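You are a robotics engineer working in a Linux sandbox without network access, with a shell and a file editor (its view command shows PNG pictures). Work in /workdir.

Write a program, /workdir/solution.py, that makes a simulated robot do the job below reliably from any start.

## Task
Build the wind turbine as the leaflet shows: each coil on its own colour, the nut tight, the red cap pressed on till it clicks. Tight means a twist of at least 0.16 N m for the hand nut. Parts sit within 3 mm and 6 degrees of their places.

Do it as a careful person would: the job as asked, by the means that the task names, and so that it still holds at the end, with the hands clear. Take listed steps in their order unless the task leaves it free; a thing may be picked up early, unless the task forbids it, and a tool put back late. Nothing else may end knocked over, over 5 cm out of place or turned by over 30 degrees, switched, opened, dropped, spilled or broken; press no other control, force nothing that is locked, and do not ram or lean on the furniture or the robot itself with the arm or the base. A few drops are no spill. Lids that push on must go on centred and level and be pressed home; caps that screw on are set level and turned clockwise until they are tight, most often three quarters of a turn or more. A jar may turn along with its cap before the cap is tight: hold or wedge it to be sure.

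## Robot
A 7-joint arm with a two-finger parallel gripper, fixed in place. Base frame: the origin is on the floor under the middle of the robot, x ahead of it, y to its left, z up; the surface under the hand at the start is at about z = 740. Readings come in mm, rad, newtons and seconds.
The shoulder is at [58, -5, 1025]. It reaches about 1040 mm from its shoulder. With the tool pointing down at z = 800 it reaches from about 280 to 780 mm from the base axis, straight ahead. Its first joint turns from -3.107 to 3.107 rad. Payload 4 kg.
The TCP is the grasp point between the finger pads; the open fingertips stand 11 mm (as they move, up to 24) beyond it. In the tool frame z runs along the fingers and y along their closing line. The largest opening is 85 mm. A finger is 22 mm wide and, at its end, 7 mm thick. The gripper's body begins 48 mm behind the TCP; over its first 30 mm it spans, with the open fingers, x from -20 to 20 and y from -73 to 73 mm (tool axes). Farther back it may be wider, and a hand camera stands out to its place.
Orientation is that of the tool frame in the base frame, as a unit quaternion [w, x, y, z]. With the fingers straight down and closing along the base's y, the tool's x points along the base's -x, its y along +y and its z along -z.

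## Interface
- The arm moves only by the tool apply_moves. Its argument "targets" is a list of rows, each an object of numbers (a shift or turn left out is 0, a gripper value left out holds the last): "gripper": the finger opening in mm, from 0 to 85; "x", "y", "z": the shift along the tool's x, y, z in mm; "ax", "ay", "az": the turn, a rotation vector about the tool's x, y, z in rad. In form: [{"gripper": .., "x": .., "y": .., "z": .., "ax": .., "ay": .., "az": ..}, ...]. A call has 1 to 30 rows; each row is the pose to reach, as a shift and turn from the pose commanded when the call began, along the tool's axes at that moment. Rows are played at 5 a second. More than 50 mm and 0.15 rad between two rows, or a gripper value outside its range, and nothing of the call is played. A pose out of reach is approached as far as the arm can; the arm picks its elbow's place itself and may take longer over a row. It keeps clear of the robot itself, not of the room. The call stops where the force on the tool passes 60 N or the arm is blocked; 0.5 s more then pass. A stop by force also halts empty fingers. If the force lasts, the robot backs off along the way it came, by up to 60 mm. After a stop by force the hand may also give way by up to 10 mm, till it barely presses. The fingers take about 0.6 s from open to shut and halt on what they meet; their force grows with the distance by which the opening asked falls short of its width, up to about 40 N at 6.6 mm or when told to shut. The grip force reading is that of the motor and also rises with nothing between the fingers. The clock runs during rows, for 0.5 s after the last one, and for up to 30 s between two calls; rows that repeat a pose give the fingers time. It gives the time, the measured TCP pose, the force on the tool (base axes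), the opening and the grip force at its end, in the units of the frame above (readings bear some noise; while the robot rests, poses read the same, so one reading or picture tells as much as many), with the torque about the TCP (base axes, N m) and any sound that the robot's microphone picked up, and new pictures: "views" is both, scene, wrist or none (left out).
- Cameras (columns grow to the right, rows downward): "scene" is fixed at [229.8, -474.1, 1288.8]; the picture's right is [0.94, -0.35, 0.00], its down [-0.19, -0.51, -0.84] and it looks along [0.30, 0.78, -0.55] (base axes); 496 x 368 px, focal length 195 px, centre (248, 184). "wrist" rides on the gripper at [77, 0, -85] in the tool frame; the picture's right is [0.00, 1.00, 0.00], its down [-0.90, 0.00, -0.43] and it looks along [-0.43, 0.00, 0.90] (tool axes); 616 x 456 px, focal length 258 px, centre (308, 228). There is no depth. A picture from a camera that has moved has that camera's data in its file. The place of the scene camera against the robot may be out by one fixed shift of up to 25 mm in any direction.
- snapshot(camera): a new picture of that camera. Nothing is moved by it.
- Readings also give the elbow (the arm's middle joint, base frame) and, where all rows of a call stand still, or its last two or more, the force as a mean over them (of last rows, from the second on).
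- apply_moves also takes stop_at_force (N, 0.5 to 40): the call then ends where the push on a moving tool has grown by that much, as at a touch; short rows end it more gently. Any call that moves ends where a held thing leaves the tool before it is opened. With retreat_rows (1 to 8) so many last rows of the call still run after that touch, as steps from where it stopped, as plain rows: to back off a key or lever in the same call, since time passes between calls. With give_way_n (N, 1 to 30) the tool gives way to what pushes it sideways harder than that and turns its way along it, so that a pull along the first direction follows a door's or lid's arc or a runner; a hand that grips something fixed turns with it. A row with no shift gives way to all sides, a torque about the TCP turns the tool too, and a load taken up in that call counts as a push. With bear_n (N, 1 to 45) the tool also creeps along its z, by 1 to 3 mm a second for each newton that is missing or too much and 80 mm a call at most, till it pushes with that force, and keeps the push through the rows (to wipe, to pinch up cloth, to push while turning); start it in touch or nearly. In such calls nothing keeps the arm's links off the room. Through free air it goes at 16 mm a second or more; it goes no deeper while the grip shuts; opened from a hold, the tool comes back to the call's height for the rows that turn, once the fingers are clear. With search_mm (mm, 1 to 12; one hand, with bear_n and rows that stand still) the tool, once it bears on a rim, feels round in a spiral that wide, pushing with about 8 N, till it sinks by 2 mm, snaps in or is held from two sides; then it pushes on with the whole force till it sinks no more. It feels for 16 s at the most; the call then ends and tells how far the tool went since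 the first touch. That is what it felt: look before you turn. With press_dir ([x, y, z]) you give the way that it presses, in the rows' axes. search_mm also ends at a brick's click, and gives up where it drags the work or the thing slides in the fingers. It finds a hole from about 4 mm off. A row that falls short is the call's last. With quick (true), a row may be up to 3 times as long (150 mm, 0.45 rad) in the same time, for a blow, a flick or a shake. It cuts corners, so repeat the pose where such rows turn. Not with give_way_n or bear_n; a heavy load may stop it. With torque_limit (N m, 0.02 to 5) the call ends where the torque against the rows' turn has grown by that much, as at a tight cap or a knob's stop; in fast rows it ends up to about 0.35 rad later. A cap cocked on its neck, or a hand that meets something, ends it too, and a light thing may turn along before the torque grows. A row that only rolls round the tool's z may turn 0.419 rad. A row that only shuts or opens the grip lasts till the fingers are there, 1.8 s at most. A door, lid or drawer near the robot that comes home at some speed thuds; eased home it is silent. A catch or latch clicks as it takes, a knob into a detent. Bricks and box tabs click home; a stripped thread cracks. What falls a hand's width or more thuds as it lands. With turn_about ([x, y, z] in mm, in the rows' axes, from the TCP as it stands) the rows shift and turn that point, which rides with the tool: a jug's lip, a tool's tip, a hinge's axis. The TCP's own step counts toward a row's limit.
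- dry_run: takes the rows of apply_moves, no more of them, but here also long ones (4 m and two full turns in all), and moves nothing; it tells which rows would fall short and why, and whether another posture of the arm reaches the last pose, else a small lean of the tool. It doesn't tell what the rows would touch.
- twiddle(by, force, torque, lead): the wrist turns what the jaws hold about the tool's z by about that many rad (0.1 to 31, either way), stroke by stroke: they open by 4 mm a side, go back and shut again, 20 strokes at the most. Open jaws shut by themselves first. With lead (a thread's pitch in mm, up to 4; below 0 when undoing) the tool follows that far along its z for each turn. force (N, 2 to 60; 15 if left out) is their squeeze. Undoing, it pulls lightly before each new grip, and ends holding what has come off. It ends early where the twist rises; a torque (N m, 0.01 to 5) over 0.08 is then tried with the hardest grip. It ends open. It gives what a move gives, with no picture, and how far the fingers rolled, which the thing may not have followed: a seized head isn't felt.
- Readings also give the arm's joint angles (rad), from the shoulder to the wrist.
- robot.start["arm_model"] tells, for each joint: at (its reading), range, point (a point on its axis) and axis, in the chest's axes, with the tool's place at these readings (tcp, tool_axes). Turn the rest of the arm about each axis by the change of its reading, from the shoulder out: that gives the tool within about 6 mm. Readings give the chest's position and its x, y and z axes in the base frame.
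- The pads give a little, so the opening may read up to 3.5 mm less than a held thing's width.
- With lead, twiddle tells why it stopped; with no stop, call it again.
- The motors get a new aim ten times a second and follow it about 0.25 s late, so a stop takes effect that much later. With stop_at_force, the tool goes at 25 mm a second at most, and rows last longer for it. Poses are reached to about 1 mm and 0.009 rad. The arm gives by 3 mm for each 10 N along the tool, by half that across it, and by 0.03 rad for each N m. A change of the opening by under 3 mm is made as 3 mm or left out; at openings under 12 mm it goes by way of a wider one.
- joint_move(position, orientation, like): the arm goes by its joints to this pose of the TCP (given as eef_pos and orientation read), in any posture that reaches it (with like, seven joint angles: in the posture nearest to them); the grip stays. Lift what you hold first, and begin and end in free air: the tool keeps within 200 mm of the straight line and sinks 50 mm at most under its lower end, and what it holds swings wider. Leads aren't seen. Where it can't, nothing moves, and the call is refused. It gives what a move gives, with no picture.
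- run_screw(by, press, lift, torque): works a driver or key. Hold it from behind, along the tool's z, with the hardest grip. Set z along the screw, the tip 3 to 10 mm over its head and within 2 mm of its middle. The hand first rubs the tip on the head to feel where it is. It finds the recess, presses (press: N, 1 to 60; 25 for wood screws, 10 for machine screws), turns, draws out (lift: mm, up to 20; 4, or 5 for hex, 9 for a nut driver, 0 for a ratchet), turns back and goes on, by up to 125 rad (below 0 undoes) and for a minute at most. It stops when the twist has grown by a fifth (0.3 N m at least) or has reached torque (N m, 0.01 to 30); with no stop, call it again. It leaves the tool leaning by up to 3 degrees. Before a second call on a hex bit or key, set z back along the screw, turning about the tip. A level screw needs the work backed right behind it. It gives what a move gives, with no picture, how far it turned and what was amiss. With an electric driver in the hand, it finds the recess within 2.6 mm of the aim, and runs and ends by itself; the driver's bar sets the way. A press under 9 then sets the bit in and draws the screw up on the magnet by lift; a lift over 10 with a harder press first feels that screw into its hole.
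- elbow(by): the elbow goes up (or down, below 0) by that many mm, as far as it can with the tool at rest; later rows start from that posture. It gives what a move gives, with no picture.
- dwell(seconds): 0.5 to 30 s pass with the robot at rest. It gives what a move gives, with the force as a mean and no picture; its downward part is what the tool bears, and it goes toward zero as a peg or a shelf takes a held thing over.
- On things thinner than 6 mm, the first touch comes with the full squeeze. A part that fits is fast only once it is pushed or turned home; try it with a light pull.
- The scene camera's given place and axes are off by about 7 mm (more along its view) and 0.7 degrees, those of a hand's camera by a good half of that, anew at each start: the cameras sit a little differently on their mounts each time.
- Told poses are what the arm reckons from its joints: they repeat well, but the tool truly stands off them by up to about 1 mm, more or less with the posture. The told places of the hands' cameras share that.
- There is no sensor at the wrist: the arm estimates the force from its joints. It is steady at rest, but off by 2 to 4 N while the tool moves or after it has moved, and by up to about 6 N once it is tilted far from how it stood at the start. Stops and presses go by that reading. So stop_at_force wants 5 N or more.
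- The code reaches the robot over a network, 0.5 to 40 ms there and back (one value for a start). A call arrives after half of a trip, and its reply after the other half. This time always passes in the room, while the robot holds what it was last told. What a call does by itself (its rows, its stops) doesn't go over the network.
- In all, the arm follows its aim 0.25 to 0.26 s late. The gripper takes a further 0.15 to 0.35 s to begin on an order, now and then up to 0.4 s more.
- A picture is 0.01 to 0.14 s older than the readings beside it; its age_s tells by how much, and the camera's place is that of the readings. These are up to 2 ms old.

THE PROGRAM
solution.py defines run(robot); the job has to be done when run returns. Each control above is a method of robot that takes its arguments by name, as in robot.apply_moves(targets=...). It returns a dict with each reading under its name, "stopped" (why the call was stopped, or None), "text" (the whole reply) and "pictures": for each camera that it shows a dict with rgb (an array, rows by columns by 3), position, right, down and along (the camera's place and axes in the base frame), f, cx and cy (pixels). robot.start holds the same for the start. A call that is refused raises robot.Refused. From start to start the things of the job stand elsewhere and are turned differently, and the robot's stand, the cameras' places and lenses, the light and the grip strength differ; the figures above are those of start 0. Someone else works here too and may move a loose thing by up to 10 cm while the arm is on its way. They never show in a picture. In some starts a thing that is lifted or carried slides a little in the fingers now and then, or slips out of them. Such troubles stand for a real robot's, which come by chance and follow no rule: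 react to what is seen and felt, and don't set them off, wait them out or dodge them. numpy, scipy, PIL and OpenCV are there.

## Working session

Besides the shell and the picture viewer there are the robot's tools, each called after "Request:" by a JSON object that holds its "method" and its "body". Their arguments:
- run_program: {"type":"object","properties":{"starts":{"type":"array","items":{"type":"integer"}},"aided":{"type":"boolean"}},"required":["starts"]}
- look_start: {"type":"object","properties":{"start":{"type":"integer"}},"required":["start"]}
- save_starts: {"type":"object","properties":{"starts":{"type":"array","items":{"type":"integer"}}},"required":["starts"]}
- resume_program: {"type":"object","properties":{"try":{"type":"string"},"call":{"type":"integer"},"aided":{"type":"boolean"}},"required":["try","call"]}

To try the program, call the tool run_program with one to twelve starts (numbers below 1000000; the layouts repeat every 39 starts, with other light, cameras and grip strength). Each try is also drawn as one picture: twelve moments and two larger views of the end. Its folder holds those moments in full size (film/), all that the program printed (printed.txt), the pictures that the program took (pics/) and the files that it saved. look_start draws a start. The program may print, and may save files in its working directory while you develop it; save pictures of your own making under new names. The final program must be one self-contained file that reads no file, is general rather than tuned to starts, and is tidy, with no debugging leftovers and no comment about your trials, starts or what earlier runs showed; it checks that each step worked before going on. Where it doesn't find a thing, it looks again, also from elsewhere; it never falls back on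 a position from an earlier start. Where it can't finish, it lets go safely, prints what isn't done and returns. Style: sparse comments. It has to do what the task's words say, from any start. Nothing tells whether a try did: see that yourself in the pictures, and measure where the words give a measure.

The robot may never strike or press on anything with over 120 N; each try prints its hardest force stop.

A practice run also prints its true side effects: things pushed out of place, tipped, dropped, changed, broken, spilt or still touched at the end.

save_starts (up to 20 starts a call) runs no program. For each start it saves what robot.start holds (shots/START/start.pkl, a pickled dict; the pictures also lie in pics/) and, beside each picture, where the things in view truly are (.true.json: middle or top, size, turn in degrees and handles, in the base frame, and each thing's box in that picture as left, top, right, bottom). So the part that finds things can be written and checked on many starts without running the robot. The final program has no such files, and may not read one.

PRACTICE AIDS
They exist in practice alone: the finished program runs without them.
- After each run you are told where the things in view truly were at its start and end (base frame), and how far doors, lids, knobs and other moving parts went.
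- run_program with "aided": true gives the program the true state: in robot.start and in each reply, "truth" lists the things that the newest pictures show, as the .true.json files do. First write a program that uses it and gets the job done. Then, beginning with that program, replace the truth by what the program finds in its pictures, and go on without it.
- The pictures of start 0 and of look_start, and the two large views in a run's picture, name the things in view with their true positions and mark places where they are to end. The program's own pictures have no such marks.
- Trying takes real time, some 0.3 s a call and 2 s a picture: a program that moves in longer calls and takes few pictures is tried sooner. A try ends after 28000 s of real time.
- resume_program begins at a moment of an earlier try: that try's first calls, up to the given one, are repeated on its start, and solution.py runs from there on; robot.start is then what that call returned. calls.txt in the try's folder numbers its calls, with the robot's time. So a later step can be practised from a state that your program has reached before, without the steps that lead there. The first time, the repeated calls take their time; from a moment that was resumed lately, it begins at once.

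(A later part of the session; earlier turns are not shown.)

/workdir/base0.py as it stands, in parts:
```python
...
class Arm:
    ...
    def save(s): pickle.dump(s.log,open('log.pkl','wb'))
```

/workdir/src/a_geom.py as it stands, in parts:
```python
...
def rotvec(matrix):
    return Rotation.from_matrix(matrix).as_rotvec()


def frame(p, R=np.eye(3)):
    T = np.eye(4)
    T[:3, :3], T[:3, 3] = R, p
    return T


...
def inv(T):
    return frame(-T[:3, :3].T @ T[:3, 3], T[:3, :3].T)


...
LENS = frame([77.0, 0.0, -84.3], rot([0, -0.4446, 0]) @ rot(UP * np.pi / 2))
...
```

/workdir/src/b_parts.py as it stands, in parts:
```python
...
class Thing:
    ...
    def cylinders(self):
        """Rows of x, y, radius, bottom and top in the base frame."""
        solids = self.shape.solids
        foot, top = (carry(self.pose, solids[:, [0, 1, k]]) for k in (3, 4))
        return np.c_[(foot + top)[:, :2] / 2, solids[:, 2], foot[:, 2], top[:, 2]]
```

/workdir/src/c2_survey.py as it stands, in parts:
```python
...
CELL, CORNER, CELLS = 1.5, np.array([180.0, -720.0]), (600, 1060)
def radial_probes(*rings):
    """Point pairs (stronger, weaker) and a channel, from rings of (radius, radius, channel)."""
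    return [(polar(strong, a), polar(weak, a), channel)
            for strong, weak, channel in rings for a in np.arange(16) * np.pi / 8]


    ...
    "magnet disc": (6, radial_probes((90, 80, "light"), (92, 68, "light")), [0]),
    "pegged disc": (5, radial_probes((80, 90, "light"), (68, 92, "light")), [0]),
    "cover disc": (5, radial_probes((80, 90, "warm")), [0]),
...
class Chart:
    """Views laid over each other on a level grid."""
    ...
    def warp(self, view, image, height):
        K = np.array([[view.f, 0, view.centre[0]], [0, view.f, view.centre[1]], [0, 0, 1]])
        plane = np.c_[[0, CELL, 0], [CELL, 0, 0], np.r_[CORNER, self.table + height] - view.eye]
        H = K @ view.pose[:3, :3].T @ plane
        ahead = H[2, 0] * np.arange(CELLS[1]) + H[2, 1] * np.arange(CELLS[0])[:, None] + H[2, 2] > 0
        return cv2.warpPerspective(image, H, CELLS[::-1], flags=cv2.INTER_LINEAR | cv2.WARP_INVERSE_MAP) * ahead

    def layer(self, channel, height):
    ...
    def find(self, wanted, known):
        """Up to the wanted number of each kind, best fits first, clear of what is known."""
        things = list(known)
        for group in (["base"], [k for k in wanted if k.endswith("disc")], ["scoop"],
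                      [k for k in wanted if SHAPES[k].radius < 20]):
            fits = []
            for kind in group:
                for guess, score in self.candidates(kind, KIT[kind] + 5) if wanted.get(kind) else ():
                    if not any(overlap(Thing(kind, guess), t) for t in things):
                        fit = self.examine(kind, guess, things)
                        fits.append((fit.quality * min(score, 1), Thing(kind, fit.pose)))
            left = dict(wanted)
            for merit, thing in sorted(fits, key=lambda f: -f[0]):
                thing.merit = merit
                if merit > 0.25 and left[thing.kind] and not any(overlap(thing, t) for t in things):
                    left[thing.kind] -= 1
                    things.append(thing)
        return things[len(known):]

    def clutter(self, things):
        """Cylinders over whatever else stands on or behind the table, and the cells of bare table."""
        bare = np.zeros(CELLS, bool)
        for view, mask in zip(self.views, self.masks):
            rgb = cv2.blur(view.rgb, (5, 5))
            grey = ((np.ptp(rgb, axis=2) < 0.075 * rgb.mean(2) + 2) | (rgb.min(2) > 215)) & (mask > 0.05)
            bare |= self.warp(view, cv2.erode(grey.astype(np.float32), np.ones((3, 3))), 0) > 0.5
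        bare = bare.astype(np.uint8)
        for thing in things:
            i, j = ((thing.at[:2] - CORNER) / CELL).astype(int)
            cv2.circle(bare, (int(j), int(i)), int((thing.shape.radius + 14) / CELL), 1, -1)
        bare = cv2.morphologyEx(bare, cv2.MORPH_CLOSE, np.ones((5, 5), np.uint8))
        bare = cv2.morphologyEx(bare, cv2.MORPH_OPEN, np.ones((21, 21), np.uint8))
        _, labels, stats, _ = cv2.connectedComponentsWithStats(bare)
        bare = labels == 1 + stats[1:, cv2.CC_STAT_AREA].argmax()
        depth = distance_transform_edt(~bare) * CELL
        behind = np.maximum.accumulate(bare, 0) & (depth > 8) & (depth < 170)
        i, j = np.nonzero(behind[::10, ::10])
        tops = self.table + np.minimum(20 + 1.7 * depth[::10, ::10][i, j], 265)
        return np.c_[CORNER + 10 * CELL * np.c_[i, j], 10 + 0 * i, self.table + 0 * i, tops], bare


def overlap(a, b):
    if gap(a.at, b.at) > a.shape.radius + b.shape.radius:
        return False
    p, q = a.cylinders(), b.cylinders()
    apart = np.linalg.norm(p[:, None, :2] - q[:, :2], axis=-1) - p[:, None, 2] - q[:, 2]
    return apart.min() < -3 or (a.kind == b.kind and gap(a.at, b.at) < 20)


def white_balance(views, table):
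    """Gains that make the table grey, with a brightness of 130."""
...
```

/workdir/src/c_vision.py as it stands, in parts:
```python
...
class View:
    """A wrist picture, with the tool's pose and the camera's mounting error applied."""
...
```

```bash
cd /workdir && cat src/d_arm.py lib.py t1.py solution.py
```

```text
# ---------------------------------------------------------------- moving

class Arm:
    """Moves the tool to poses in the base frame and keeps track of the commanded one."""

    def __init__(self, robot):
        self.robot = robot
        self.bias = np.zeros(3)
        self.note(robot.start)
        self.aim = self.pose.copy()

    def note(self, reply):
        w, x, y, z = reply["orientation"]
        self.reply, self.opening = reply, reply["grip_width"]
        self.force = np.array(reply["ft_force"])
        self.pose = frame(reply["eef_pos"] + self.bias, Rotation.from_quat([x, y, z, w]).as_matrix())

    def settle(self, reply, aim=None):
        self.note(reply)
        short = bool(reply["stopped"]) or "out of reach" in reply["text"]
        if aim is None or short:
            self.aim = self.pose.copy()
            return not short
        # Small differences are reading noise: asking to undo them only makes the arm hunt.
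        self.aim = aim.copy()
        if np.linalg.norm(aim[:3, 3] - self.pose[:3, 3]) > 1.2 and np.linalg.norm(self.force) < 4:
            self.aim[:3, 3] = self.pose[:3, 3]
        if np.linalg.norm(rotvec(self.pose[:3, :3] @ aim[:3, :3].T)) > 0.012:
            self.aim[:3, :3] = self.pose[:3, :3]
        return True

    def play(self, poses, opening=None, **options):
        """Runs through the poses, a row each; tells whether the last was reached."""
        for start in range(0, len(poses), 30):
            chunk, rows = poses[start:start + 30], []
            for pose in chunk:
                step = inv(self.aim) @ pose
                values = np.r_[step[:3, 3], rotvec(step[:3, :3])]
                rows.append(dict(zip(("x", "y", "z", "ax", "ay", "az"), values.tolist())))
                if opening is not None:
                    rows[-1]["gripper"] = float(opening)
            if not self.settle(self.robot.apply_moves(targets=rows, **options), chunk[-1]):
                return False
        return True

    def line(self, goal, step=25.0, rest=0, **options):
        d, turn = goal[:3, 3] - self.aim[:3, 3], rotvec(goal[:3, :3] @ self.aim[:3, :3].T)
        n = int(max(np.linalg.norm(d) / step, np.linalg.norm(turn) / 0.12)) + 1
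        poses = [frame(self.aim[:3, 3] + d * t, rot(turn * t) @ self.aim[:3, :3])
                 for t in np.arange(1, n + 1) / n]
        return self.play(poses + [goal] * rest, **options)

    def rise(self, by, **options):
        return self.line(shifted(self.aim, UP * by), **options)

    def grip(self, opening):
        self.play([self.aim] * 4, opening)

    def elbow_up(self, goal):
        """Goes to a pose by the joints, in the posture that the planning assumes."""
        x, y, z, w = Rotation.from_matrix(goal[:3, :3]).as_quat().tolist()
        like = posture(goal[:3, 3], goal[:3, :3])[0]
        reply = self.robot.joint_move(position=(goal[:3, 3] - self.bias).tolist(),
                                      orientation=[w, x, y, z], like=like.tolist())
        return self.settle(reply, goal)

    def picture(self):
        self.note(self.robot.apply_moves(targets=[{}], views="wrist"))
        return self.reply["pictures"]["wrist"]


import pickle,sys,time,os
exec(''.join(open(f'/workdir/src/{n}.py').read() for n in ('a_geom','b_parts','c_vision','c2_survey')))
from PIL import Image
np.set_printoptions(suppress=True,precision=2,linewidth=200)
from lib import *
M=[]
for s in (1,2,4,6,8,13):
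    out,truth=pickle.load(open(f'runs/008_start{s}/survey.pkl','rb')); t0=time.time()
    vs=[View(c,o,np.zeros(6),np.ones(3)) for c,o in out]; g=white_balance(vs,740)
    vs=[View(c,o,np.zeros(6),g) for c,o in out]
    ch=Chart(vs,740); b=ch.find({'base':1},[])[0]
    m,pose,err=calibrate(ch.best_views(b.at,5),b.pose,[],np.zeros(6))
    for v in vs: v.remount(m)
    print(s,g,m,pose[:3,3],err,round(time.time()-t0))
    ch=Chart(vs,pose[2,3]); th=ch.find({k:n+2 for k,n in KIT.items()},[])
    for k in KIT: print('  ',k,[round(float(t.merit),2) for t in th if t.kind==k],end='')
    print(round(time.time()-t0))
    cl,bare=ch.clutter(th)
    im=np.nan_to_num(np.dstack([ch.layer('light',8)]*3)).clip(0,255).astype(np.uint8); im[...,1][bare]+=15
    for t in th:
        for c in t.cylinders(): cv2.circle(im,tuple(((c[1::-1]-CORNER[::-1])/CELL).astype(int).tolist()),int(c[2]/CELL),(255,0,0),1)
    for c in cl: cv2.circle(im,tuple(((c[1::-1]-CORNER[::-1])/CELL).astype(int).tolist()),2,(0,0,255),-1)
    M.append(cv2.resize(im[::-1,::-1],None,fx=.7,fy=.7,interpolation=cv2.INTER_AREA))
Image.fromarray(np.vstack([np.hstack(M[i:i+2]) for i in (0,2,4)]).astype(np.uint8)).save('v/a.png')
"""Builds the wind turbine kit in the leaflet's twelve steps, guided by the wrist camera."""
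import itertools
from collections import namedtuple

import cv2
import numpy as np
from scipy.ndimage import distance_transform_edt, map_coordinates
from scipy.optimize import least_squares
from scipy.spatial.transform import Rotation

DEG = np.pi / 180
UP = np.array([0.0, 0.0, 1.0])


class Trouble(Exception):
    """A step did not work; it may be tried again."""


# ---------------------------------------------------------------- geometry

def wrap(a, period=2 * np.pi):
    return (a + period / 2) % period - period / 2


def polar(r, a, z=0.0):
    return np.stack(np.broadcast_arrays(r * np.cos(a), r * np.sin(a), z), -1)


def unit(v):
    return v / (np.linalg.norm(v, axis=-1, keepdims=True) + 1e-12)


def rot(vector):
    return Rotation.from_rotvec(vector).as_matrix()


def rotvec(matrix):
    return Rotation.from_matrix(matrix).as_rotvec()


def frame(p, R=np.eye(3)):
    T = np.eye(4)
    T[:3, :3], T[:3, 3] = R, p
    return T


def flat(p, yaw=0.0):
    return frame(p, rot(UP * yaw))


def inv(T):
    return frame(-T[:3, :3].T @ T[:3, 3], T[:3, :3].T)


def carry(T, points):
    return points @ T[:3, :3].T + T[:3, 3]


def shifted(T, d):
    return frame(T[:3, 3] + d, T[:3, :3])


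def yaw_of(T):
    return np.arctan2(-T[0, 1], T[1, 1])


def tilt_of(T):
    return np.arccos(np.clip(T[2, 2], -1, 1))


def gap(a, b):
    return float(np.hypot(a[0] - b[0], a[1] - b[1]))


def attitude(yaw, lean=0.0):
    """Tool axes: the camera's side points along yaw, and the hand leans over to that side."""
    yaw, lean = np.broadcast_arrays(yaw, lean)
    x = polar(np.cos(lean), yaw, -np.sin(lean))
    y = polar(1.0, yaw - np.pi / 2)
    return np.stack([x, y, np.cross(x, y)], -1)


def heading(T):
    """Yaw and lean of a tool pose."""
    return np.arctan2(T[0, 1], -T[1, 1]), np.arctan2(-T[2, 0], -T[2, 2])


# ---------------------------------------------------------------- arm and hand

SHOULDER = np.array([60.0, 0.0, 1025.0])
UPPER_ARM, FOREARM, HAND_LENGTH = 420.8, 314.3, 309.5
LENS = frame([77.0, 0.0, -84.3], rot([0, -0.4446, 0]) @ rot(UP * np.pi / 2))


def azimuth(p):
    return np.arctan2(p[..., 1], p[..., 0] - SHOULDER[0])


def posture(p, R):
    """Elbow-up joint angles, their least room to a limit (rad), the elbow and the wrist."""
    x, z = R[..., 0], R[..., 2]
    wrist = p - HAND_LENGTH * z
    az, w = azimuth(wrist), wrist - SHOULDER
    fold = ((w ** 2).sum(-1) - UPPER_ARM ** 2 - FOREARM ** 2) / (2 * UPPER_ARM * FOREARM)
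    q4 = np.arccos(np.clip(fold, -1, 1))
    q2 = (np.arctan2(np.hypot(w[..., 0], w[..., 1]), w[..., 2])
          - np.arctan2(FOREARM * np.sin(q4), UPPER_ARM + FOREARM * np.cos(q4)))
    fore = polar(np.sin(q2 + q4), az, np.cos(q2 + q4))
    under = polar(np.cos(q2 + q4), az, -np.sin(q2 + q4))
    along = (z * fore).sum(-1)
    q6 = np.arccos(np.clip(along, -1, 1))
    q5 = np.arctan2((z * polar(1.0, az - np.pi / 2)).sum(-1), (z * under).sum(-1))
    x0 = unit(fore - along[..., None] * z)
    q7 = np.arctan2((np.cross(x, x0) * z).sum(-1), (x0 * x).sum(-1))
    room = np.min([q4 - 0.3, 2.45 - q4, q6 - 0.3, 2.0 - q6, 2.2 - abs(q5), 2.92 - abs(q7)], 0)
    elbow = SHOULDER + UPPER_ARM * polar(np.sin(q2), az, np.cos(q2))
    return np.stack([az, q2, 0 * az, q4, q5, q6, q7], -1), room, elbow, wrist


def tip_length(opening):
    """How far the fingertips stand beyond the TCP; they swing out as they close."""
    return 11 + 0.93 * (np.sqrt(57.15 ** 2 - (opening / 2 - 5) ** 2) - 43.1)


def hand_boxes(opening):
    """The gripper as boxes (low corner, high corner) in the tool frame; the two pads come first."""
    y, z = opening / 2, tip_length(opening)
    finger = [([-11, y, z - 10], [11, y + 8, z]), ([-11, y, z - 38], [11, y + 13, z - 10]),
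              ([-14, y, z - 56], [14, y + 29, z - 38]), ([-20, 0, -96], [20, max(66, y + 31), z - 52])]
    boxes = []
    for lo, hi in finger:
        boxes += [(lo, hi), ([lo[0], -hi[1], lo[2]], [hi[0], -lo[1], hi[2]])]
    return np.array(boxes, float)


def box_spheres(lo, hi, radius):
    axes = [np.linspace(a + radius, b - radius, max(2, int((b - a) / radius / 1.3)))
            if b - a > 2 * radius else [(a + b) / 2] for a, b in zip(lo, hi)]
    return [(*c, radius * 1.15) for c in itertools.product(*axes)]


def hand_spheres(opening):
    """The hand with its camera, its boxes and the wrist, as spheres (x, y, z, radius)."""
    spheres = []
    for (lo, hi), radius in zip(hand_boxes(opening), (3.5, 3.5, 6, 6, 9, 9, 16, 16)):
        spheres += box_spheres(lo, hi, radius)
    spheres += box_spheres([-53, -18, -129], [-30, 18, -89], 7)
    spheres += box_spheres([58, -15, -124], [99, 15, -88], 10)
    spheres += box_spheres([37, -46, -172], [88, 46, -144], 13)
    spheres += [(48, 0, -122, 10)] + [(0, 0, z, 40) for z in range(-115, -250, -20)]
    spheres += [(0, 0, z, 52) for z in (-265, -290, -315)]
    return np.array(spheres)


# ---------------------------------------------------------------- moving

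class Arm:
    """Moves the tool to poses in the base frame and keeps track of the commanded one."""

    def __init__(self, robot):
        self.robot = robot
        self.bias = np.zeros(3)
        self.note(robot.start)
        self.aim = self.pose.copy()

    def note(self, reply):
        w, x, y, z = reply["orientation"]
        self.reply, self.opening = reply, reply["grip_width"]
        self.force = np.array(reply["ft_force"])
        self.pose = frame(reply["eef_pos"] + self.bias, Rotation.from_quat([x, y, z, w]).as_matrix())

    def settle(self, reply, aim=None):
        self.note(reply)
        short = bool(reply["stopped"]) or "out of reach" in reply["text"]
        if aim is None or short:
            self.aim = self.pose.copy()
            return not short
        # Small differences are reading noise: asking to undo them only makes the arm hunt.
        self.aim = aim.copy()
        if np.linalg.norm(aim[:3, 3] - self.pose[:3, 3]) > 1.2 and np.linalg.norm(self.force) < 4:
            self.aim[:3, 3] = self.pose[:3, 3]
        if np.linalg.norm(rotvec(self.pose[:3, :3] @ aim[:3, :3].T)) > 0.012:
            self.aim[:3, :3] = self.pose[:3, :3]
        return True

    def play(self, poses, opening=None, **options):
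        """Runs through the poses, a row each; tells whether the last was reached."""
        for start in range(0, len(poses), 30):
            chunk, rows = poses[start:start + 30], []
            for pose in chunk:
                step = inv(self.aim) @ pose
                values = np.r_[step[:3, 3], rotvec(step[:3, :3])]
                rows.append(dict(zip(("x", "y", "z", "ax", "ay", "az"), values.tolist())))
                if opening is not None:
                    rows[-1]["gripper"] = float(opening)
            if not self.settle(self.robot.apply_moves(targets=rows, **options), chunk[-1]):
                return False
        return True

    def line(self, goal, step=25.0, rest=0, **options):
        d, turn = goal[:3, 3] - self.aim[:3, 3], rotvec(goal[:3, :3] @ self.aim[:3, :3].T)
        n = int(max(np.linalg.norm(d) / step, np.linalg.norm(turn) / 0.12)) + 1
        poses = [frame(self.aim[:3, 3] + d * t, rot(turn * t) @ self.aim[:3, :3])
                 for t in np.arange(1, n + 1) / n]
        return self.play(poses + [goal] * rest, **options)

    def rise(self, by, **options):
        return self.line(shifted(self.aim, UP * by), **options)

    def grip(self, opening):
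        self.play([self.aim] * 4, opening)

    def elbow_up(self, goal):
        """Goes to a pose by the joints, in the posture that the planning assumes."""
        x, y, z, w = Rotation.from_matrix(goal[:3, :3]).as_quat().tolist()
        like = posture(goal[:3, 3], goal[:3, :3])[0]
        reply = self.robot.joint_move(position=(goal[:3, 3] - self.bias).tolist(),
                                      orientation=[w, x, y, z], like=like.tolist())
        return self.settle(reply, goal)

    def picture(self):
        self.note(self.robot.apply_moves(targets=[{}], views="wrist"))
        return self.reply["pictures"]["wrist"]


def run(robot):
    import pickle
    a=Arm(robot); p=a.aim[:3,3]; az=azimuth(p)
    a.rise(1080-p[2])
    a.line(frame(SHOULDER+polar(370,az,85),a.aim[:3,:3]))
    a.elbow_up(frame([400,-200,1100],attitude(0,0)))
    out=[]
    for x,y in ((400,-300),(400,-50),(400,200),(400,450),(620,450),(620,200),(620,-50),(620,-300)):
        T=frame([x-34,y,1040],attitude(0,-25*DEG))
        ok=a.line(T,45); c=a.picture(); out.append((c,a.opening))
        print(ok,np.round(a.pose[:3,3]-T[:3,3],1),np.round(rotvec(a.pose[:3,:3]@T[:3,:3].T),3),np.round(a.reply['joint angles'],2),np.round(posture(T[:3,3],T[:3,:3])[0],2))
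    pickle.dump((out,a.reply.get('truth')),open('survey.pkl','wb'))
```

View /workdir/start0/pics/000_scene.png

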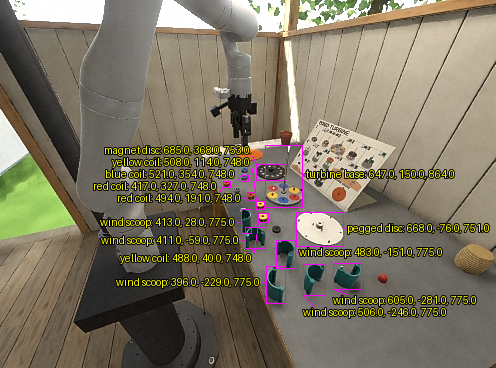

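```bash
cd /workdir && ls runs/* | head -80; ls shots/3 shots/3/pics; cat shots/3/pics/*scene*.true.json | head -60; ls v
```

```text
runs/002_start3:
pics

runs/003_start0:
calls.txt
film.png
log.pkl
printed.txt
solution.py

runs/004_start0:
calls.txt
film.png
log.pkl
printed.txt
solution.py

runs/005_start0:
calls.txt
film.png
log.pkl
printed.txt
solution.py

runs/006_start0:
calls.txt
film.png
printed.txt
solution.py

runs/007_start0:
calls.txt
film.png
log.pkl
printed.txt
solution.py

runs/008_start1:
calls.txt
film
film.png
pics
printed.txt
solution.py
survey.pkl

runs/008_start13:
calls.txt
film
film.png
pics
printed.txt
solution.py
survey.pkl

runs/008_start2:
calls.txt
film
film.png
pics
printed.txt
solution.py
survey.pkl

runs/008_start4:
calls.txt
film
film.png
pics
printed.txt
solution.py
survey.pkl

runs/008_start6:
calls.txt
film
film.png
pics
printed.txt
solution.py
shots/3:
pics
start.pkl

shots/3/pics:
000_scene.json
000_scene.png
000_scene.true.json
000_wrist.json
000_wrist.png
000_wrist.true.json
{"time_s": 0.0, "things": [{"name": "turbine base", "centre": [597.0, 150.0, 864.0], "size": [170.0, 184.0, 247.0], "yaw": -90.0, "tilt": 0, "foot_top_z": [740.0, 987.0], "box": [283, 117, 330, 191]}, {"name": "red coil", "centre": [365.0, 389.0, 748.0], "size": [36.0, 36.0, 16.0], "yaw": 159.0, "tilt": 0, "foot_top_z": [740.0, 756.0], "box": [247, 138, 254, 145]}, {"name": "yellow coil", "centre": [381.0, 308.0, 748.0], "size": [36.0, 36.0, 16.0], "yaw": -52.0, "tilt": 0, "foot_top_z": [740.0, 756.0], "box": [249, 147, 257, 154]}, {"name": "blue coil", "centre": [461.0, 226.0, 748.0], "size": [36.0, 36.0, 16.0], "yaw": -79.0, "tilt": 0, "foot_top_z": [740.0, 756.0], "box": [267, 158, 275, 166]}, {"name": "red coil", "centre": [431.0, 406.0, 748.0], "size": [36.0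, 36.0, 16.0], "yaw": -162.0, "tilt": 0, "foot_top_z": [740.0, 756.0], "box": [260, 137, 268, 143]}, {"name": "yellow coil", "centre": [441.0, 105.0, 748.0], "size": [36.0, 36.0, 16.0], "yaw": 20.0, "tilt": 0, "foot_top_z": [740.0, 756.0], "box": [262, 177, 271, 186]}, {"name": "blue coil", "centre": [459.0, 302.0, 748.0], "size": [36.0, 36.0, 16.0], "yaw": -79.0, "tilt": 0, "foot_top_z": [740.0, 756.0], "box": [266, 149, 274, 156]}, {"name": "ball bearing", "centre": [348.0, 118.0, 746.0], "size": [30.0, 30.0, 12.0], "yaw": 131.0, "tilt": 0, "foot_top_z": [740.0, 752.0], "box": [239, 175, 246, 182]}, {"name": "magnet disc", "centre": [605.0, 360.0, 753.0], "size": [169.0, 169.0, 26.0], "yaw": -73.0, "tilt": 0, "foot_top_z": [740.0, 766.0], "box": [283, 137, 320, 158]}, {"name": "wind scoop", "centre": [375.0, 10.0, 775.0], "size": [67.0, 36.0, 70.0], "yaw": -43.0, "tilt": 0, "foot_top_z": [740.0, 810.0], "box": [238, 183, 254, 206]}, {"name": "wind scoop", "centre": [390.0, -92.0, 775.0], "size": [67.0, 36.0, 70.0], "yaw": -78.0, "tilt": 0, "foot_top_z": [740.0, 810.0], "box": [244, 204, 258, 234]}, {"name": "wind scoop", "centre": [437.0, -227.0, 775.0], "size": [67.0, 36.0, 70.0], "yaw": 171.0, "tilt": 0, "foot_top_z": [740.0, 810.0], "box": [255, 247, 283, 274]}, {"name": "wind scoop", "centre": [455.0, 24.0, 775.0], "size": [67.0, 36.0, 70.0], "yaw": -105.0, "tilt": 0, "foot_top_z": [740.0, 810.0], "box": [264, 179, 278, 204]}, {"name": "wind scoop", "centre": [459.0, -130.0, 775.0], "size": [67.0, 36.0, 70.0], "yaw": -92.0, "tilt": 0, "foot_top_z": [740.0, 810.0], "box": [268, 214, 282, 245]}, {"name": "wind scoop", "centre": [547.0, -262.0, 775.0], "size": [67.0, 36.0, 70.0], "yaw": -162.0, "tilt": 0, "foot_top_z": [740.0, 810.0], "box": [297, 263, 328, 291]}, {"name":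 "pegged disc", "centre": [609.0, -93.0, 751.0], "size": [169.0, 169.0, 23.0], "yaw": -34.0, "tilt": 0, "foot_top_z": [740.0, 763.0], "box": [294, 206, 351, 253]}]}a.png
b.png
m_scene.png
m_wrist.png
```

```bash
cd /workdir && cat > /tmp/a.py <<'E'
from lib import *
out,truth=pickle.load(open('runs/008_start2/survey.pkl','rb'))
im=np.vstack([np.hstack([out[i][0]['rgb'] for i in r]) for r in ((1,2),(6,5))])
Image.fromarray(im).save('v/a.png')
for s in range(20):
    d=pickle.load(open(f'shots/{s}/start.pkl','rb'))
    import json
    t=json.load(open(f'shots/{s}/pics/000_scene.true.json'))['things']
    b=[x for x in t if x['name']=='turbine base'][0]
    print(s,b['centre'][:2],b['yaw'],round(np.hypot(b['centre'][0]-60,b['centre'][1])),[(x['name'][:6],x['centre'][:2]) for x in t if 'disc' in x['name']],np.round(d['eef_pos']))
E
PYTHONPATH=. python3 /tmp/a.py
```

```text
Traceback (most recent call last):
  File "/tmp/a.py", line 1, in <module>
    from lib import *
  File "/workdir/lib.py", line 2, in <module>
    exec(''.join(open(f'/workdir/src/{n}.py').read() for n in ('a_geom','b_parts','c_vision','c2_survey')))
    ~~~~^^^^^^^^^^^^^^^^^^^^^^^^^^^^^^^^^^^^^^^^^^^^^^^^^^^^^^^^^^^^^^^^^^^^^^^^^^^^^^^^^^^^^^^^^^^^^^^^^^^
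  File "<string>", line 5, in <module>
ModuleNotFoundError: No module named 'cv2'
```

View /workdir/v/a.png

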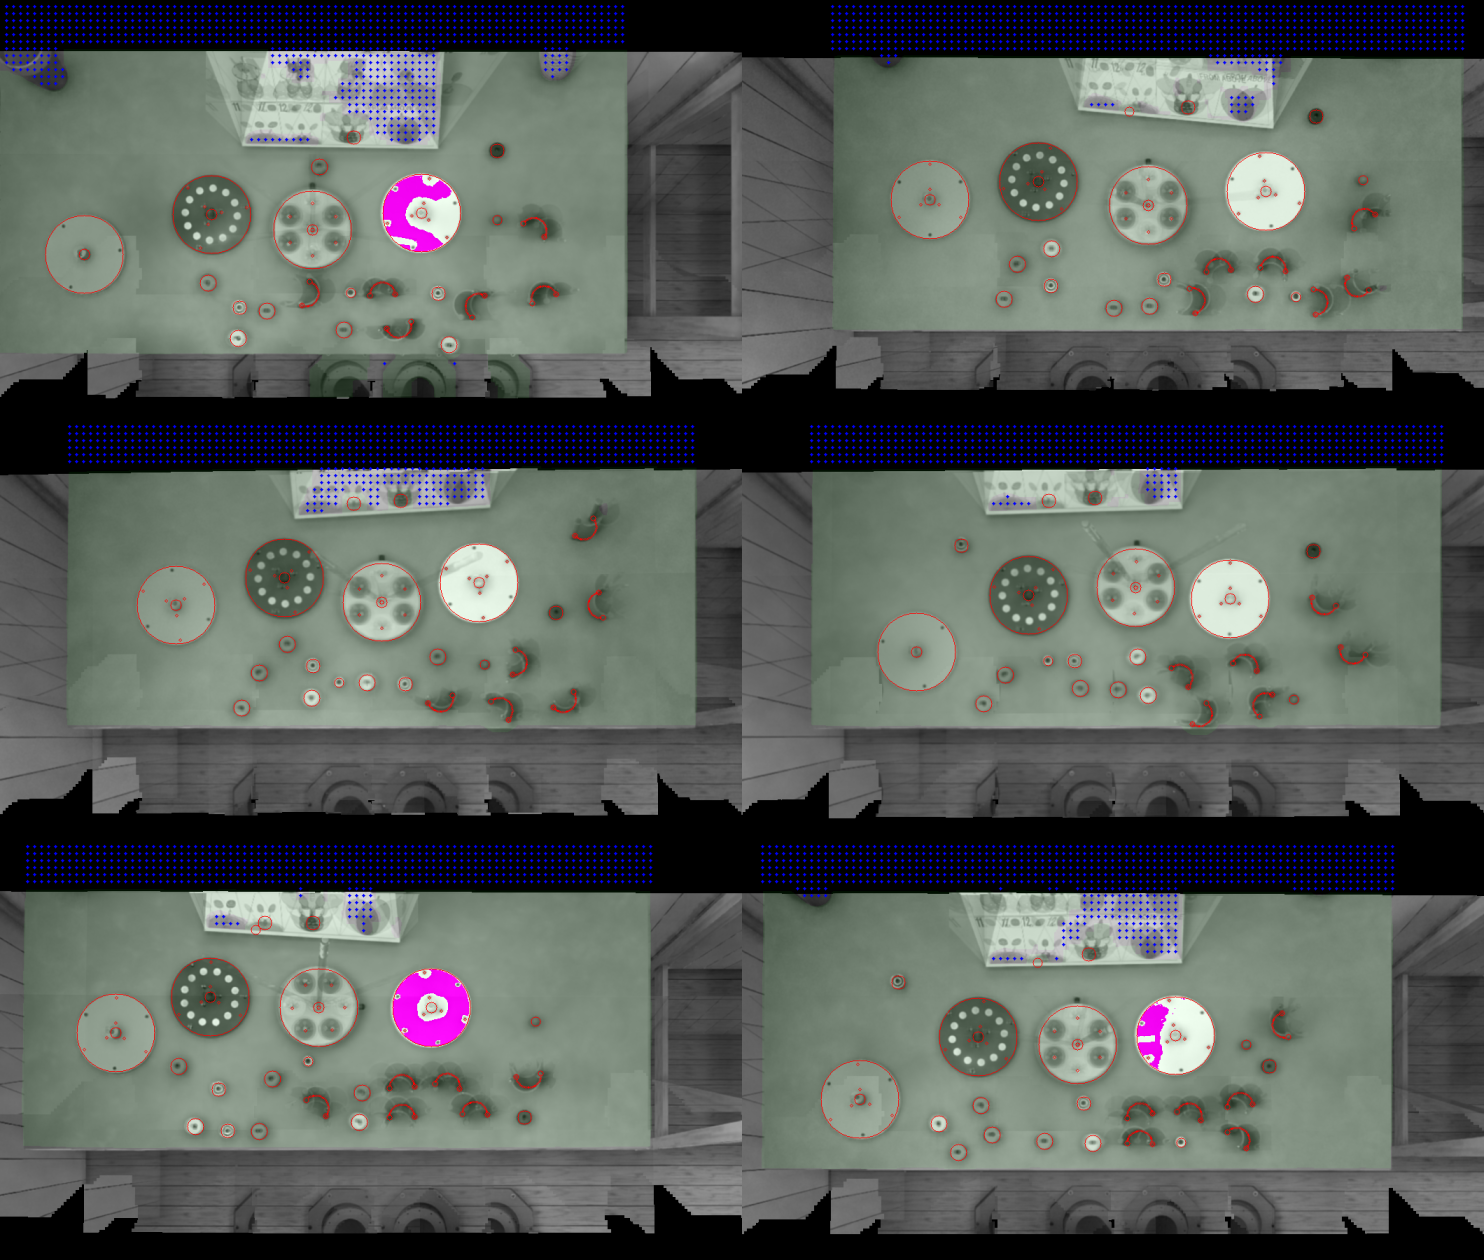

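```bash
cd /workdir && echo $PYTHONPATH; cp /tmp/a.py t0.py && python3 t0.py
```

```text
0 [647.0, 150.0] -90.0 606 [('magnet', [685.0, 368.0]), ('pegged', [668.0, -76.0])] [ 435.  149. 1039.]
1 [597.0, 200.0] -90.0 573 [('magnet', [622.0, 417.0]), ('pegged', [626.0, -33.0])] [ 459.   34. 1068.]
2 [647.0, 0.0] -90.0 587 [('magnet', [692.0, 236.0]), ('pegged', [672.0, -251.0])] [ 399. -229. 1096.]
3 [597.0, 150.0] -90.0 558 [('magnet', [605.0, 360.0]), ('pegged', [609.0, -93.0])] [ 435.  149. 1089.]
4 [697.0, 50.0] -90.0 639 [('magnet', [742.0, 259.0]), ('pegged', [732.0, -158.0])] [ 480. -185.  999.]
5 [672.0, 172.0] -85.0 636 [('magnet', [693.0, 412.0]), ('pegged', [729.0, -48.0])] [ 426. -173. 1066.]
6 [727.0, 31.0] -92.0 668 [('magnet', [705.0, 260.0]), ('pegged', [697.0, -171.0])] [ 459.  -27. 1072.]
7 [597.0, 100.0] -90.0 546 [('magnet', [619.0, 318.0]), ('pegged', [610.0, -110.0])] [ 303.  389. 1046.]
8 [725.0, 182.0] -180.0 689 [('magnet', [748.0, 421.0]), ('pegged', [725.0, -54.0])] [210. 409. 995.]
9 [647.0, 0.0] -90.0 587 [('magnet', [659.0, 235.0]), ('pegged', [660.0, -225.0])] [ 436.  297. 1090.]
10 [547.0, 150.0] -90.0 510 [('magnet', [569.0, 371.0]), ('pegged', [568.0, -95.0])] [ 522. -152.  995.]
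11 [547.0, 100.0] -90.0 497 [('magnet', [581.0, 301.0]), ('pegged', [502.0, -140.0])] [ 464.  -14. 1012.]
12 [597.0, 100.0] -90.0 546 [('magnet', [633.0, 310.0]), ('pegged', [641.0, -114.0])] [ 317.  312. 1031.]
13 [647.0, 150.0] -90.0 606 [('magnet', [657.0, 362.0]), ('pegged', [660.0, -60.0])] [ 493.   58. 1060.]
14 [647.0, 100.0] -90.0 595 [('magnet', [652.0, 326.0]), ('pegged', [663.0, -105.0])] [ 446.  126. 1081.]
15 [597.0, 200.0] -90.0 573 [('magnet', [605.0, 410.0]), ('pegged', [628.0, -47.0])] [ 263.  377. 1095.]
16 [547.0, 150.0] -90.0 510 [('magnet', [581.0, 396.0]), ('pegged', [600.0, -102.0])] [ 471.  270. 1016.]
17 [647.0, 0.0] -90.0 587 [('magnet', [663.0, 236.0]), ('pegged', [707.0, -233.0])] [ 420. -338. 1071.]
18 [589.0, -17.0] -89.0 529 [('magnet', [571.0, 240.0]), ('pegged', [540.0, -248.0])] [ 457. -275. 1027.]
19 [647.0, 100.0] -90.0 595 [('magnet', [654.0, 313.0]), ('pegged', [656.0, -130.0])] [ 538.  -77. 1018.]
```

View /workdir/v/a.png

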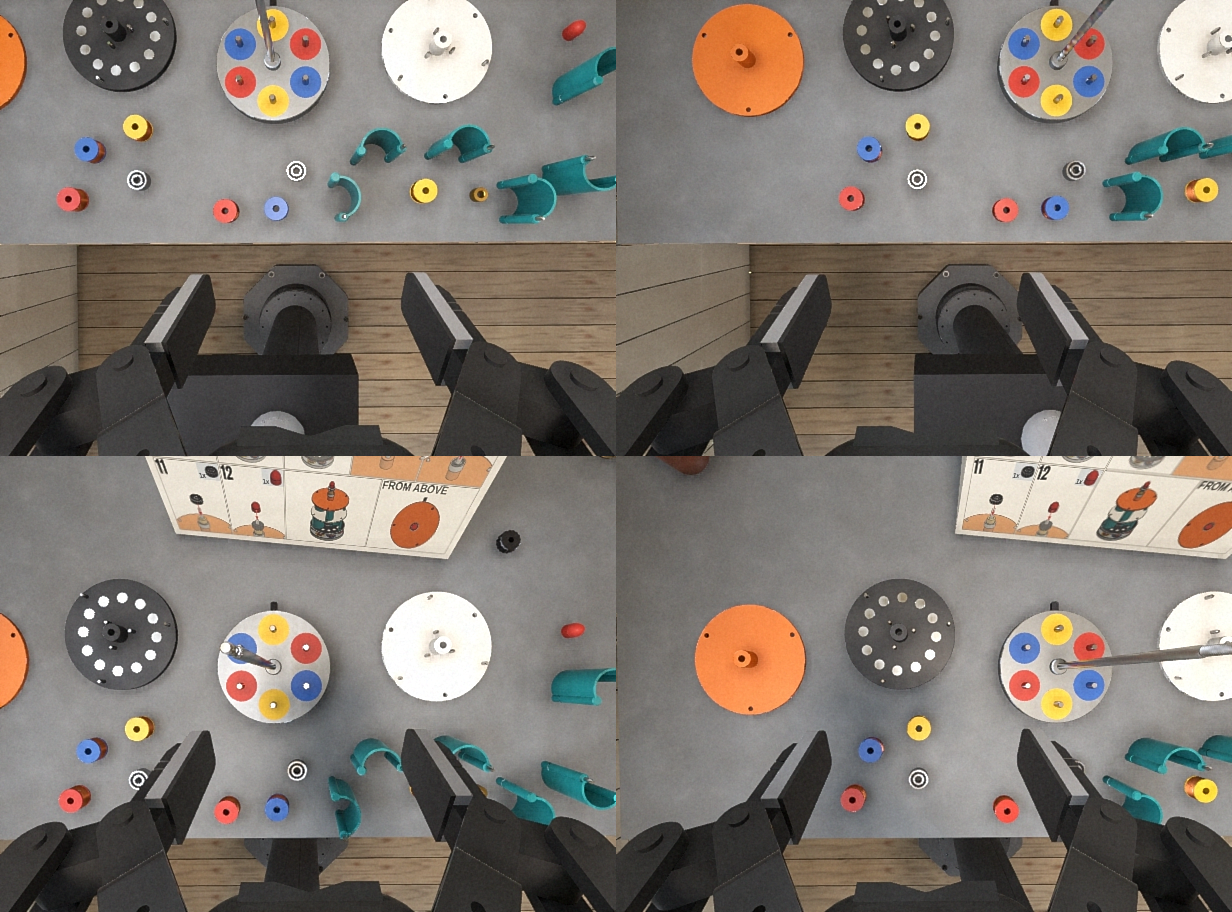

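```bash
cd /workdir && cat > t0.py <<'E'
from lib import *
for s in range(20):
    d=pickle.load(open(f'shots/{s}/start.pkl','rb'))
    w,x,y,z=d['orientation']; T=frame(d['eef_pos'],Rotation.from_quat([x,y,z,w]).as_matrix())
    c=d['pictures']['wrist']; C=frame(c['position'],np.c_[c['right'],c['down'],c['along']])
    L=inv(T)@C
    print(s,L[:3,3],np.round(rotvec(L[:3,:3]@LENS[:3,:3].T),4).tolist(),round(c['f'],1),c['rgb'].shape,d['chest position'],np.round(d['joint angles'],2))
print(d.keys()); print(d['arm_model'])
E
python3 t0.py
```

```text
0 [ 76.3  -0.4 -84.2] [-0.0007, -0.0002, 0.0007] 257.9 (456, 616, 3) [0.0, -0.0, 1024.8] [-0.35  0.42 -1.06  1.58  0.37  1.36  2.39]
1 [ 77.1    0.35 -84.2 ] [0.0007, -0.0009, -0.0016] 257.9 (456, 616, 3) [0.0, -0.1, 1024.6] [-0.76  0.72 -1.64  1.51  0.72  1.66  2.32]
2 [ 76.53  -0.8  -84.25] [-0.0016, 0.0009, -0.0007] 257.9 (456, 616, 3) [-0.2, -0.2, 1024.8] [-0.2   0.24  0.53  1.45 -0.12  1.49 -2.42]
3 [ 76.4   -0.31 -84.3 ] [0.0007, 0.0007, -0.001] 257.9 (456, 616, 3) [0.1, -0.2, 1025.0] [-0.37  0.41 -1.13  1.44  0.37  1.52  2.4 ]
4 [ 77.5   0.1 -84.4] [0.0008, 0.0002, 0.0011] 257.9 (456, 616, 3) [0.1, -0.2, 1024.7] [ 0.02  0.44  0.66  1.53 -0.28  1.27 -2.46]
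5 [ 76.3   0.5 -84.4] [-0.0019, -0.0003, -0.0008] 257.9 (456, 616, 3) [-0.1, 0.0, 1024.7] [-0.07  0.24  0.49  1.54 -0.11  1.39 -2.58]
6 [ 75.43   0.2  -83.35] [-0.0006, 0.0012, 0.0009] 257.9 (456, 616, 3) [0.1, 0.1, 1024.8] [ 2.15 -0.77  1.38  1.56  0.76  1.71  2.43]
7 [ 76.7   -0.43 -84.7 ] [0.0011, -0.001, -0.0016] 257.9 (456, 616, 3) [0.0, -0.0, 1024.8] [ 1.01  0.36  0.    1.4  -0.    1.37  2.13]
8 [ 75.66  -0.5  -82.25] [0.0006, -0.002, -0.0002] 257.9 (456, 616, 3) [-0.0, -0.1, 1024.7] [ 1.19  0.35 -0.03  1.6   0.01  1.2   1.92]
9 [ 76.5    0.37 -84.8 ] [0.0007, -0.0011, 0.0017] 257.9 (456, 616, 3) [0.1, -0.0, 1024.7] [ 0.62  0.4  -0.07  1.21  0.03  1.53  2.45]
10 [ 76.8   0.5 -84.3] [-0.0002, 0.0029, 0.001] 257.9 (456, 616, 3) [0.0, -0.0, 1024.8] [ 0.12  0.52  0.7   1.44 -0.34  1.31 -2.53]
11 [ 76.5  -0.7 -84.2] [0.0017, 0.0001, 0.0001] 257.9 (456, 616, 3) [0.1, 0.1, 1024.8] [ 0.9   0.68  1.61  1.69 -0.68  1.5  -2.36]
12 [ 76.4   0.4 -84.6] [-0.0004, 0.0003, -0.0006] 257.9 (456, 616, 3) [-0.1, -0.1, 1024.7] [ 0.79  0.25 -0.11  1.62  0.03  1.27  2.23]
13 [ 77.3  -0.1 -84.4] [-0.0003, 0.0005, -0.0001] 257.9 (456, 616, 3) [-0.1, 0.0, 1024.8] [-0.54  0.51 -1.09  1.42  0.45  1.48  2.6 ]
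14 [ 77.03  -0.28 -84.56] [-0.0003, 0.001, 0.0007] 257.9 (456, 616, 3) [-0.0, -0.0, 1024.9] [-0.42  0.41 -1.09  1.46  0.36  1.49  2.48]
15 [ 76.9    0.77 -84.5 ] [0.0007, -0.0008, 0.0003] 257.9 (456, 616, 3) [0.1, -0.1, 1024.8] [ 1.11  0.28  0.06  1.38 -0.02  1.49  2.08]
16 [ 76.57   0.65 -84.45] [0.0004, -0.0016, 0.0015] 257.9 (456, 616, 3) [-0.2, 0.0, 1024.7] [ 0.41  0.48 -0.28  1.35  0.13  1.34  2.46]
17 [ 77.3   0.3 -84.3] [-0.0002, 0.0004, -0.0012] 257.9 (456, 616, 3) [-0.1, -0.0, 1024.8] [-0.56  0.45  0.34  1.22 -0.14  1.5  -2.27]
18 [ 77.2   -0.41 -84.3 ] [0.0007, 0.0021, -0.0003] 257.9 (456, 616, 3) [0.0, 0.2, 1024.6] [-0.33  0.44  0.44  1.38 -0.19  1.36 -2.37]
19 [ 76.5   -0.57 -84.4 ] [-0.0019, -0.0006, 0.0016] 257.9 (456, 616, 3) [0.1, -0.0, 1024.8] [ 0.31  0.51  0.77  1.4  -0.35  1.38 -2.67]
dict_keys(['stopped', 'text', 'clock', 'eef_pos', 'orientation', 'ft_force', 'wrist_torque', 'grip_width', 'grip_force', 'joint angles', 'elbow', 'chest position', 'chest axes', 'pictures', 'arm_model'])
{'at': [0.30945, 0.50562, 0.77318, 1.39958, -0.35081, 1.37654, -2.67472], 'range': [[-3.05433, 3.05433], [-2.19911, 2.19911], [-3.05433, 3.05433], [0.03491, 2.53073], [-3.05433, 3.05433], [-2.04204, 2.04204], [-3.05433, 3.05433]], 'point': [[60.0, 0.0, -128.4], [61.6, -5.1, 0.0], [160.6, 19.8, 184.1], [260.0, 56.4, 366.0], [444.9, -30.3, 323.7], [537.8, -77.0, 303.3], [537.8, -77.0, 135.8]], 'axis': [[0.0, 0.0, 1.0], [-0.3046, 0.9525, 0.0], [-0.4613, -0.1475, -0.8749], [0.364, 0.8678, -0.3383], [-0.8759, 0.4424, 0.1925], [0.4507, 0.8927, -0.0011], [0.0, 0.0012, 1.0]], 'slides': [False, False, False, False, False, False, False], 'tcp': [537.8, -77.2, -6.2], 'tool_axes': [[-1.0, 0.0006, 0.0], [0.0006, 1.0, -0.0012], [0.0, -0.0012, -1.0]]}
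```

```bash
cd /workdir
python3 - <<'E'
import re
p='src/c2_survey.py'; s=open(p).read()
a=s.index('    def clutter(self, things):'); b=s.index('def overlap(a, b):')
s=s[:a]+'''    def clutter(self, things):
        """Points on whatever else stands on or behind the table, and the cells of bare table."""
        bare = np.zeros(CELLS, bool)
        for view, mask in zip(self.views, self.masks):
            rgb = cv2.blur(view.rgb, (3, 3))
            light = rgb.mean(2)
            grey = (np.ptp(rgb, axis=2) < 0.1 * light + 2) & (mask > 0.05)
            level = np.median(light[:len(light) // 2][grey[:len(light) // 2]])
            grey &= (light > 0.55 * level) & (light < 1.28 * level)
            grey = cv2.morphologyEx(grey.astype(np.float32), cv2.MORPH_OPEN, np.ones((9, 9)))
            bare |= self.warp(view, grey, 0) > 0.5
        bare = bare.astype(np.uint8)
        for thing in things:
            i, j = ((thing.at[:2] - CORNER) / CELL).astype(int)
            cv2.circle(bare, (int(j), int(i)), int((thing.shape.radius + 14) / CELL), 1, -1)
        _, labels, stats, _ = cv2.connectedComponentsWithStats(cv2.morphologyEx(bare, cv2.MORPH_OPEN, disk(5)))
        bare = (labels > 0) & (stats[labels, cv2.CC_STAT_AREA] > 15000)
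        bare = cv2.morphologyEx(bare.astype(np.uint8), cv2.MORPH_CLOSE, disk(17)) > 0
        depth = distance_transform_edt(~bare)[::8, ::8] * CELL
        behind = np.maximum.accumulate(bare, 0)[::8, ::8] & (depth > 3) & (depth < 200)
        tops = self.table + np.minimum(10 + 1.7 * depth[behind], 270)
        return np.c_[CORNER + 8 * CELL * np.argwhere(behind), tops], bare


def disk(radius):
    return cv2.getStructuringElement(cv2.MORPH_ELLIPSE, (2 * radius + 1,) * 2)


'''+s[b:]
s=s.replace('''"pegged disc": (5, radial_probes((80, 90, "light"), (68, 92, "light")), [0]),''','''"pegged disc": (5, radial_probes((80, 90, "light"), (68, 92, "light"), (90, 80, "warm")), [0]),''') if 0 else s
s=s.replace('''[k for k in wanted if k.endswith("disc")], ["scoop"],''','''["cover disc"], ["magnet disc", "pegged disc"], ["scoop"],''')
s=s.replace('merit > 0.25','merit > 0.5')
open(p,'w').write(s)
E
cat > t1.py <<'E'
from lib import *
M=[]
for s in (1,2,4,6,8,13):
    out,truth=pickle.load(open(f'runs/008_start{s}/survey.pkl','rb')); t0=time.time()
    vs=[View(c,o,np.zeros(6),np.ones(3)) for c,o in out]; g=white_balance(vs,740)
    vs=[View(c,o,np.zeros(6),g) for c,o in out]
    ch=Chart(vs,740); th=ch.find(KIT,[])
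    print(s,len(th),[round(float(t.merit),2) for t in th],round(time.time()-t0))
    cl,bare=ch.clutter(th)
    im=np.nan_to_num(np.dstack([ch.layer('light',8)]*3)).clip(0,230).astype(np.uint8); im[...,1][bare]+=20
    for t in th:
        for c in t.cylinders(): cv2.circle(im,tuple(((c[1::-1]-CORNER[::-1])/CELL).astype(int).tolist()),int(c[2]/CELL),(255,0,0),1)
    for c in cl: cv2.circle(im,tuple(((c[1::-1]-CORNER[::-1])/CELL).astype(int).tolist()),2,(0,0,255),-1)
    M.append(cv2.resize(im[::-1,::-1],None,fx=.5,fy=.5,interpolation=cv2.INTER_AREA))
Image.fromarray(np.vstack([np.hstack(M[i:i+2]) for i in (0,2,4)]).astype(np.uint8)).save('v/a.png')
E
python3 t1.py
```

```text
1 20 [0.79, 0.96, 0.77, 0.7, 0.76, 0.71, 0.68, 0.66, 0.64, 0.6, 0.87, 0.8, 0.8, 0.78, 0.78, 0.72, 0.71, 0.65, 0.61, 0.55] 20
2 19 [0.6, 0.52, 0.59, 0.53, 0.81, 0.71, 0.57, 0.57, 0.88, 0.8, 0.78, 0.77, 0.75, 0.66, 0.64, 0.64, 0.62, 0.58, 0.58] 24
4 14 [0.54, 0.58, 0.55, 0.56, 0.56, 0.55, 0.55, 0.54, 0.67, 0.66, 0.6, 0.55, 0.55, 0.52] 19
6 6 [0.65, 0.53, 0.52, 0.62, 0.62, 0.53] 20
8 6 [0.65, 0.53, 0.52, 0.51, 0.63, 0.51] 22
13 21 [0.99, 0.79, 0.92, 0.85, 0.72, 0.68, 0.65, 0.63, 0.62, 0.57, 0.99, 0.96, 0.95, 0.88, 0.86, 0.84, 0.84, 0.79, 0.78, 0.72, 0.64] 19
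```

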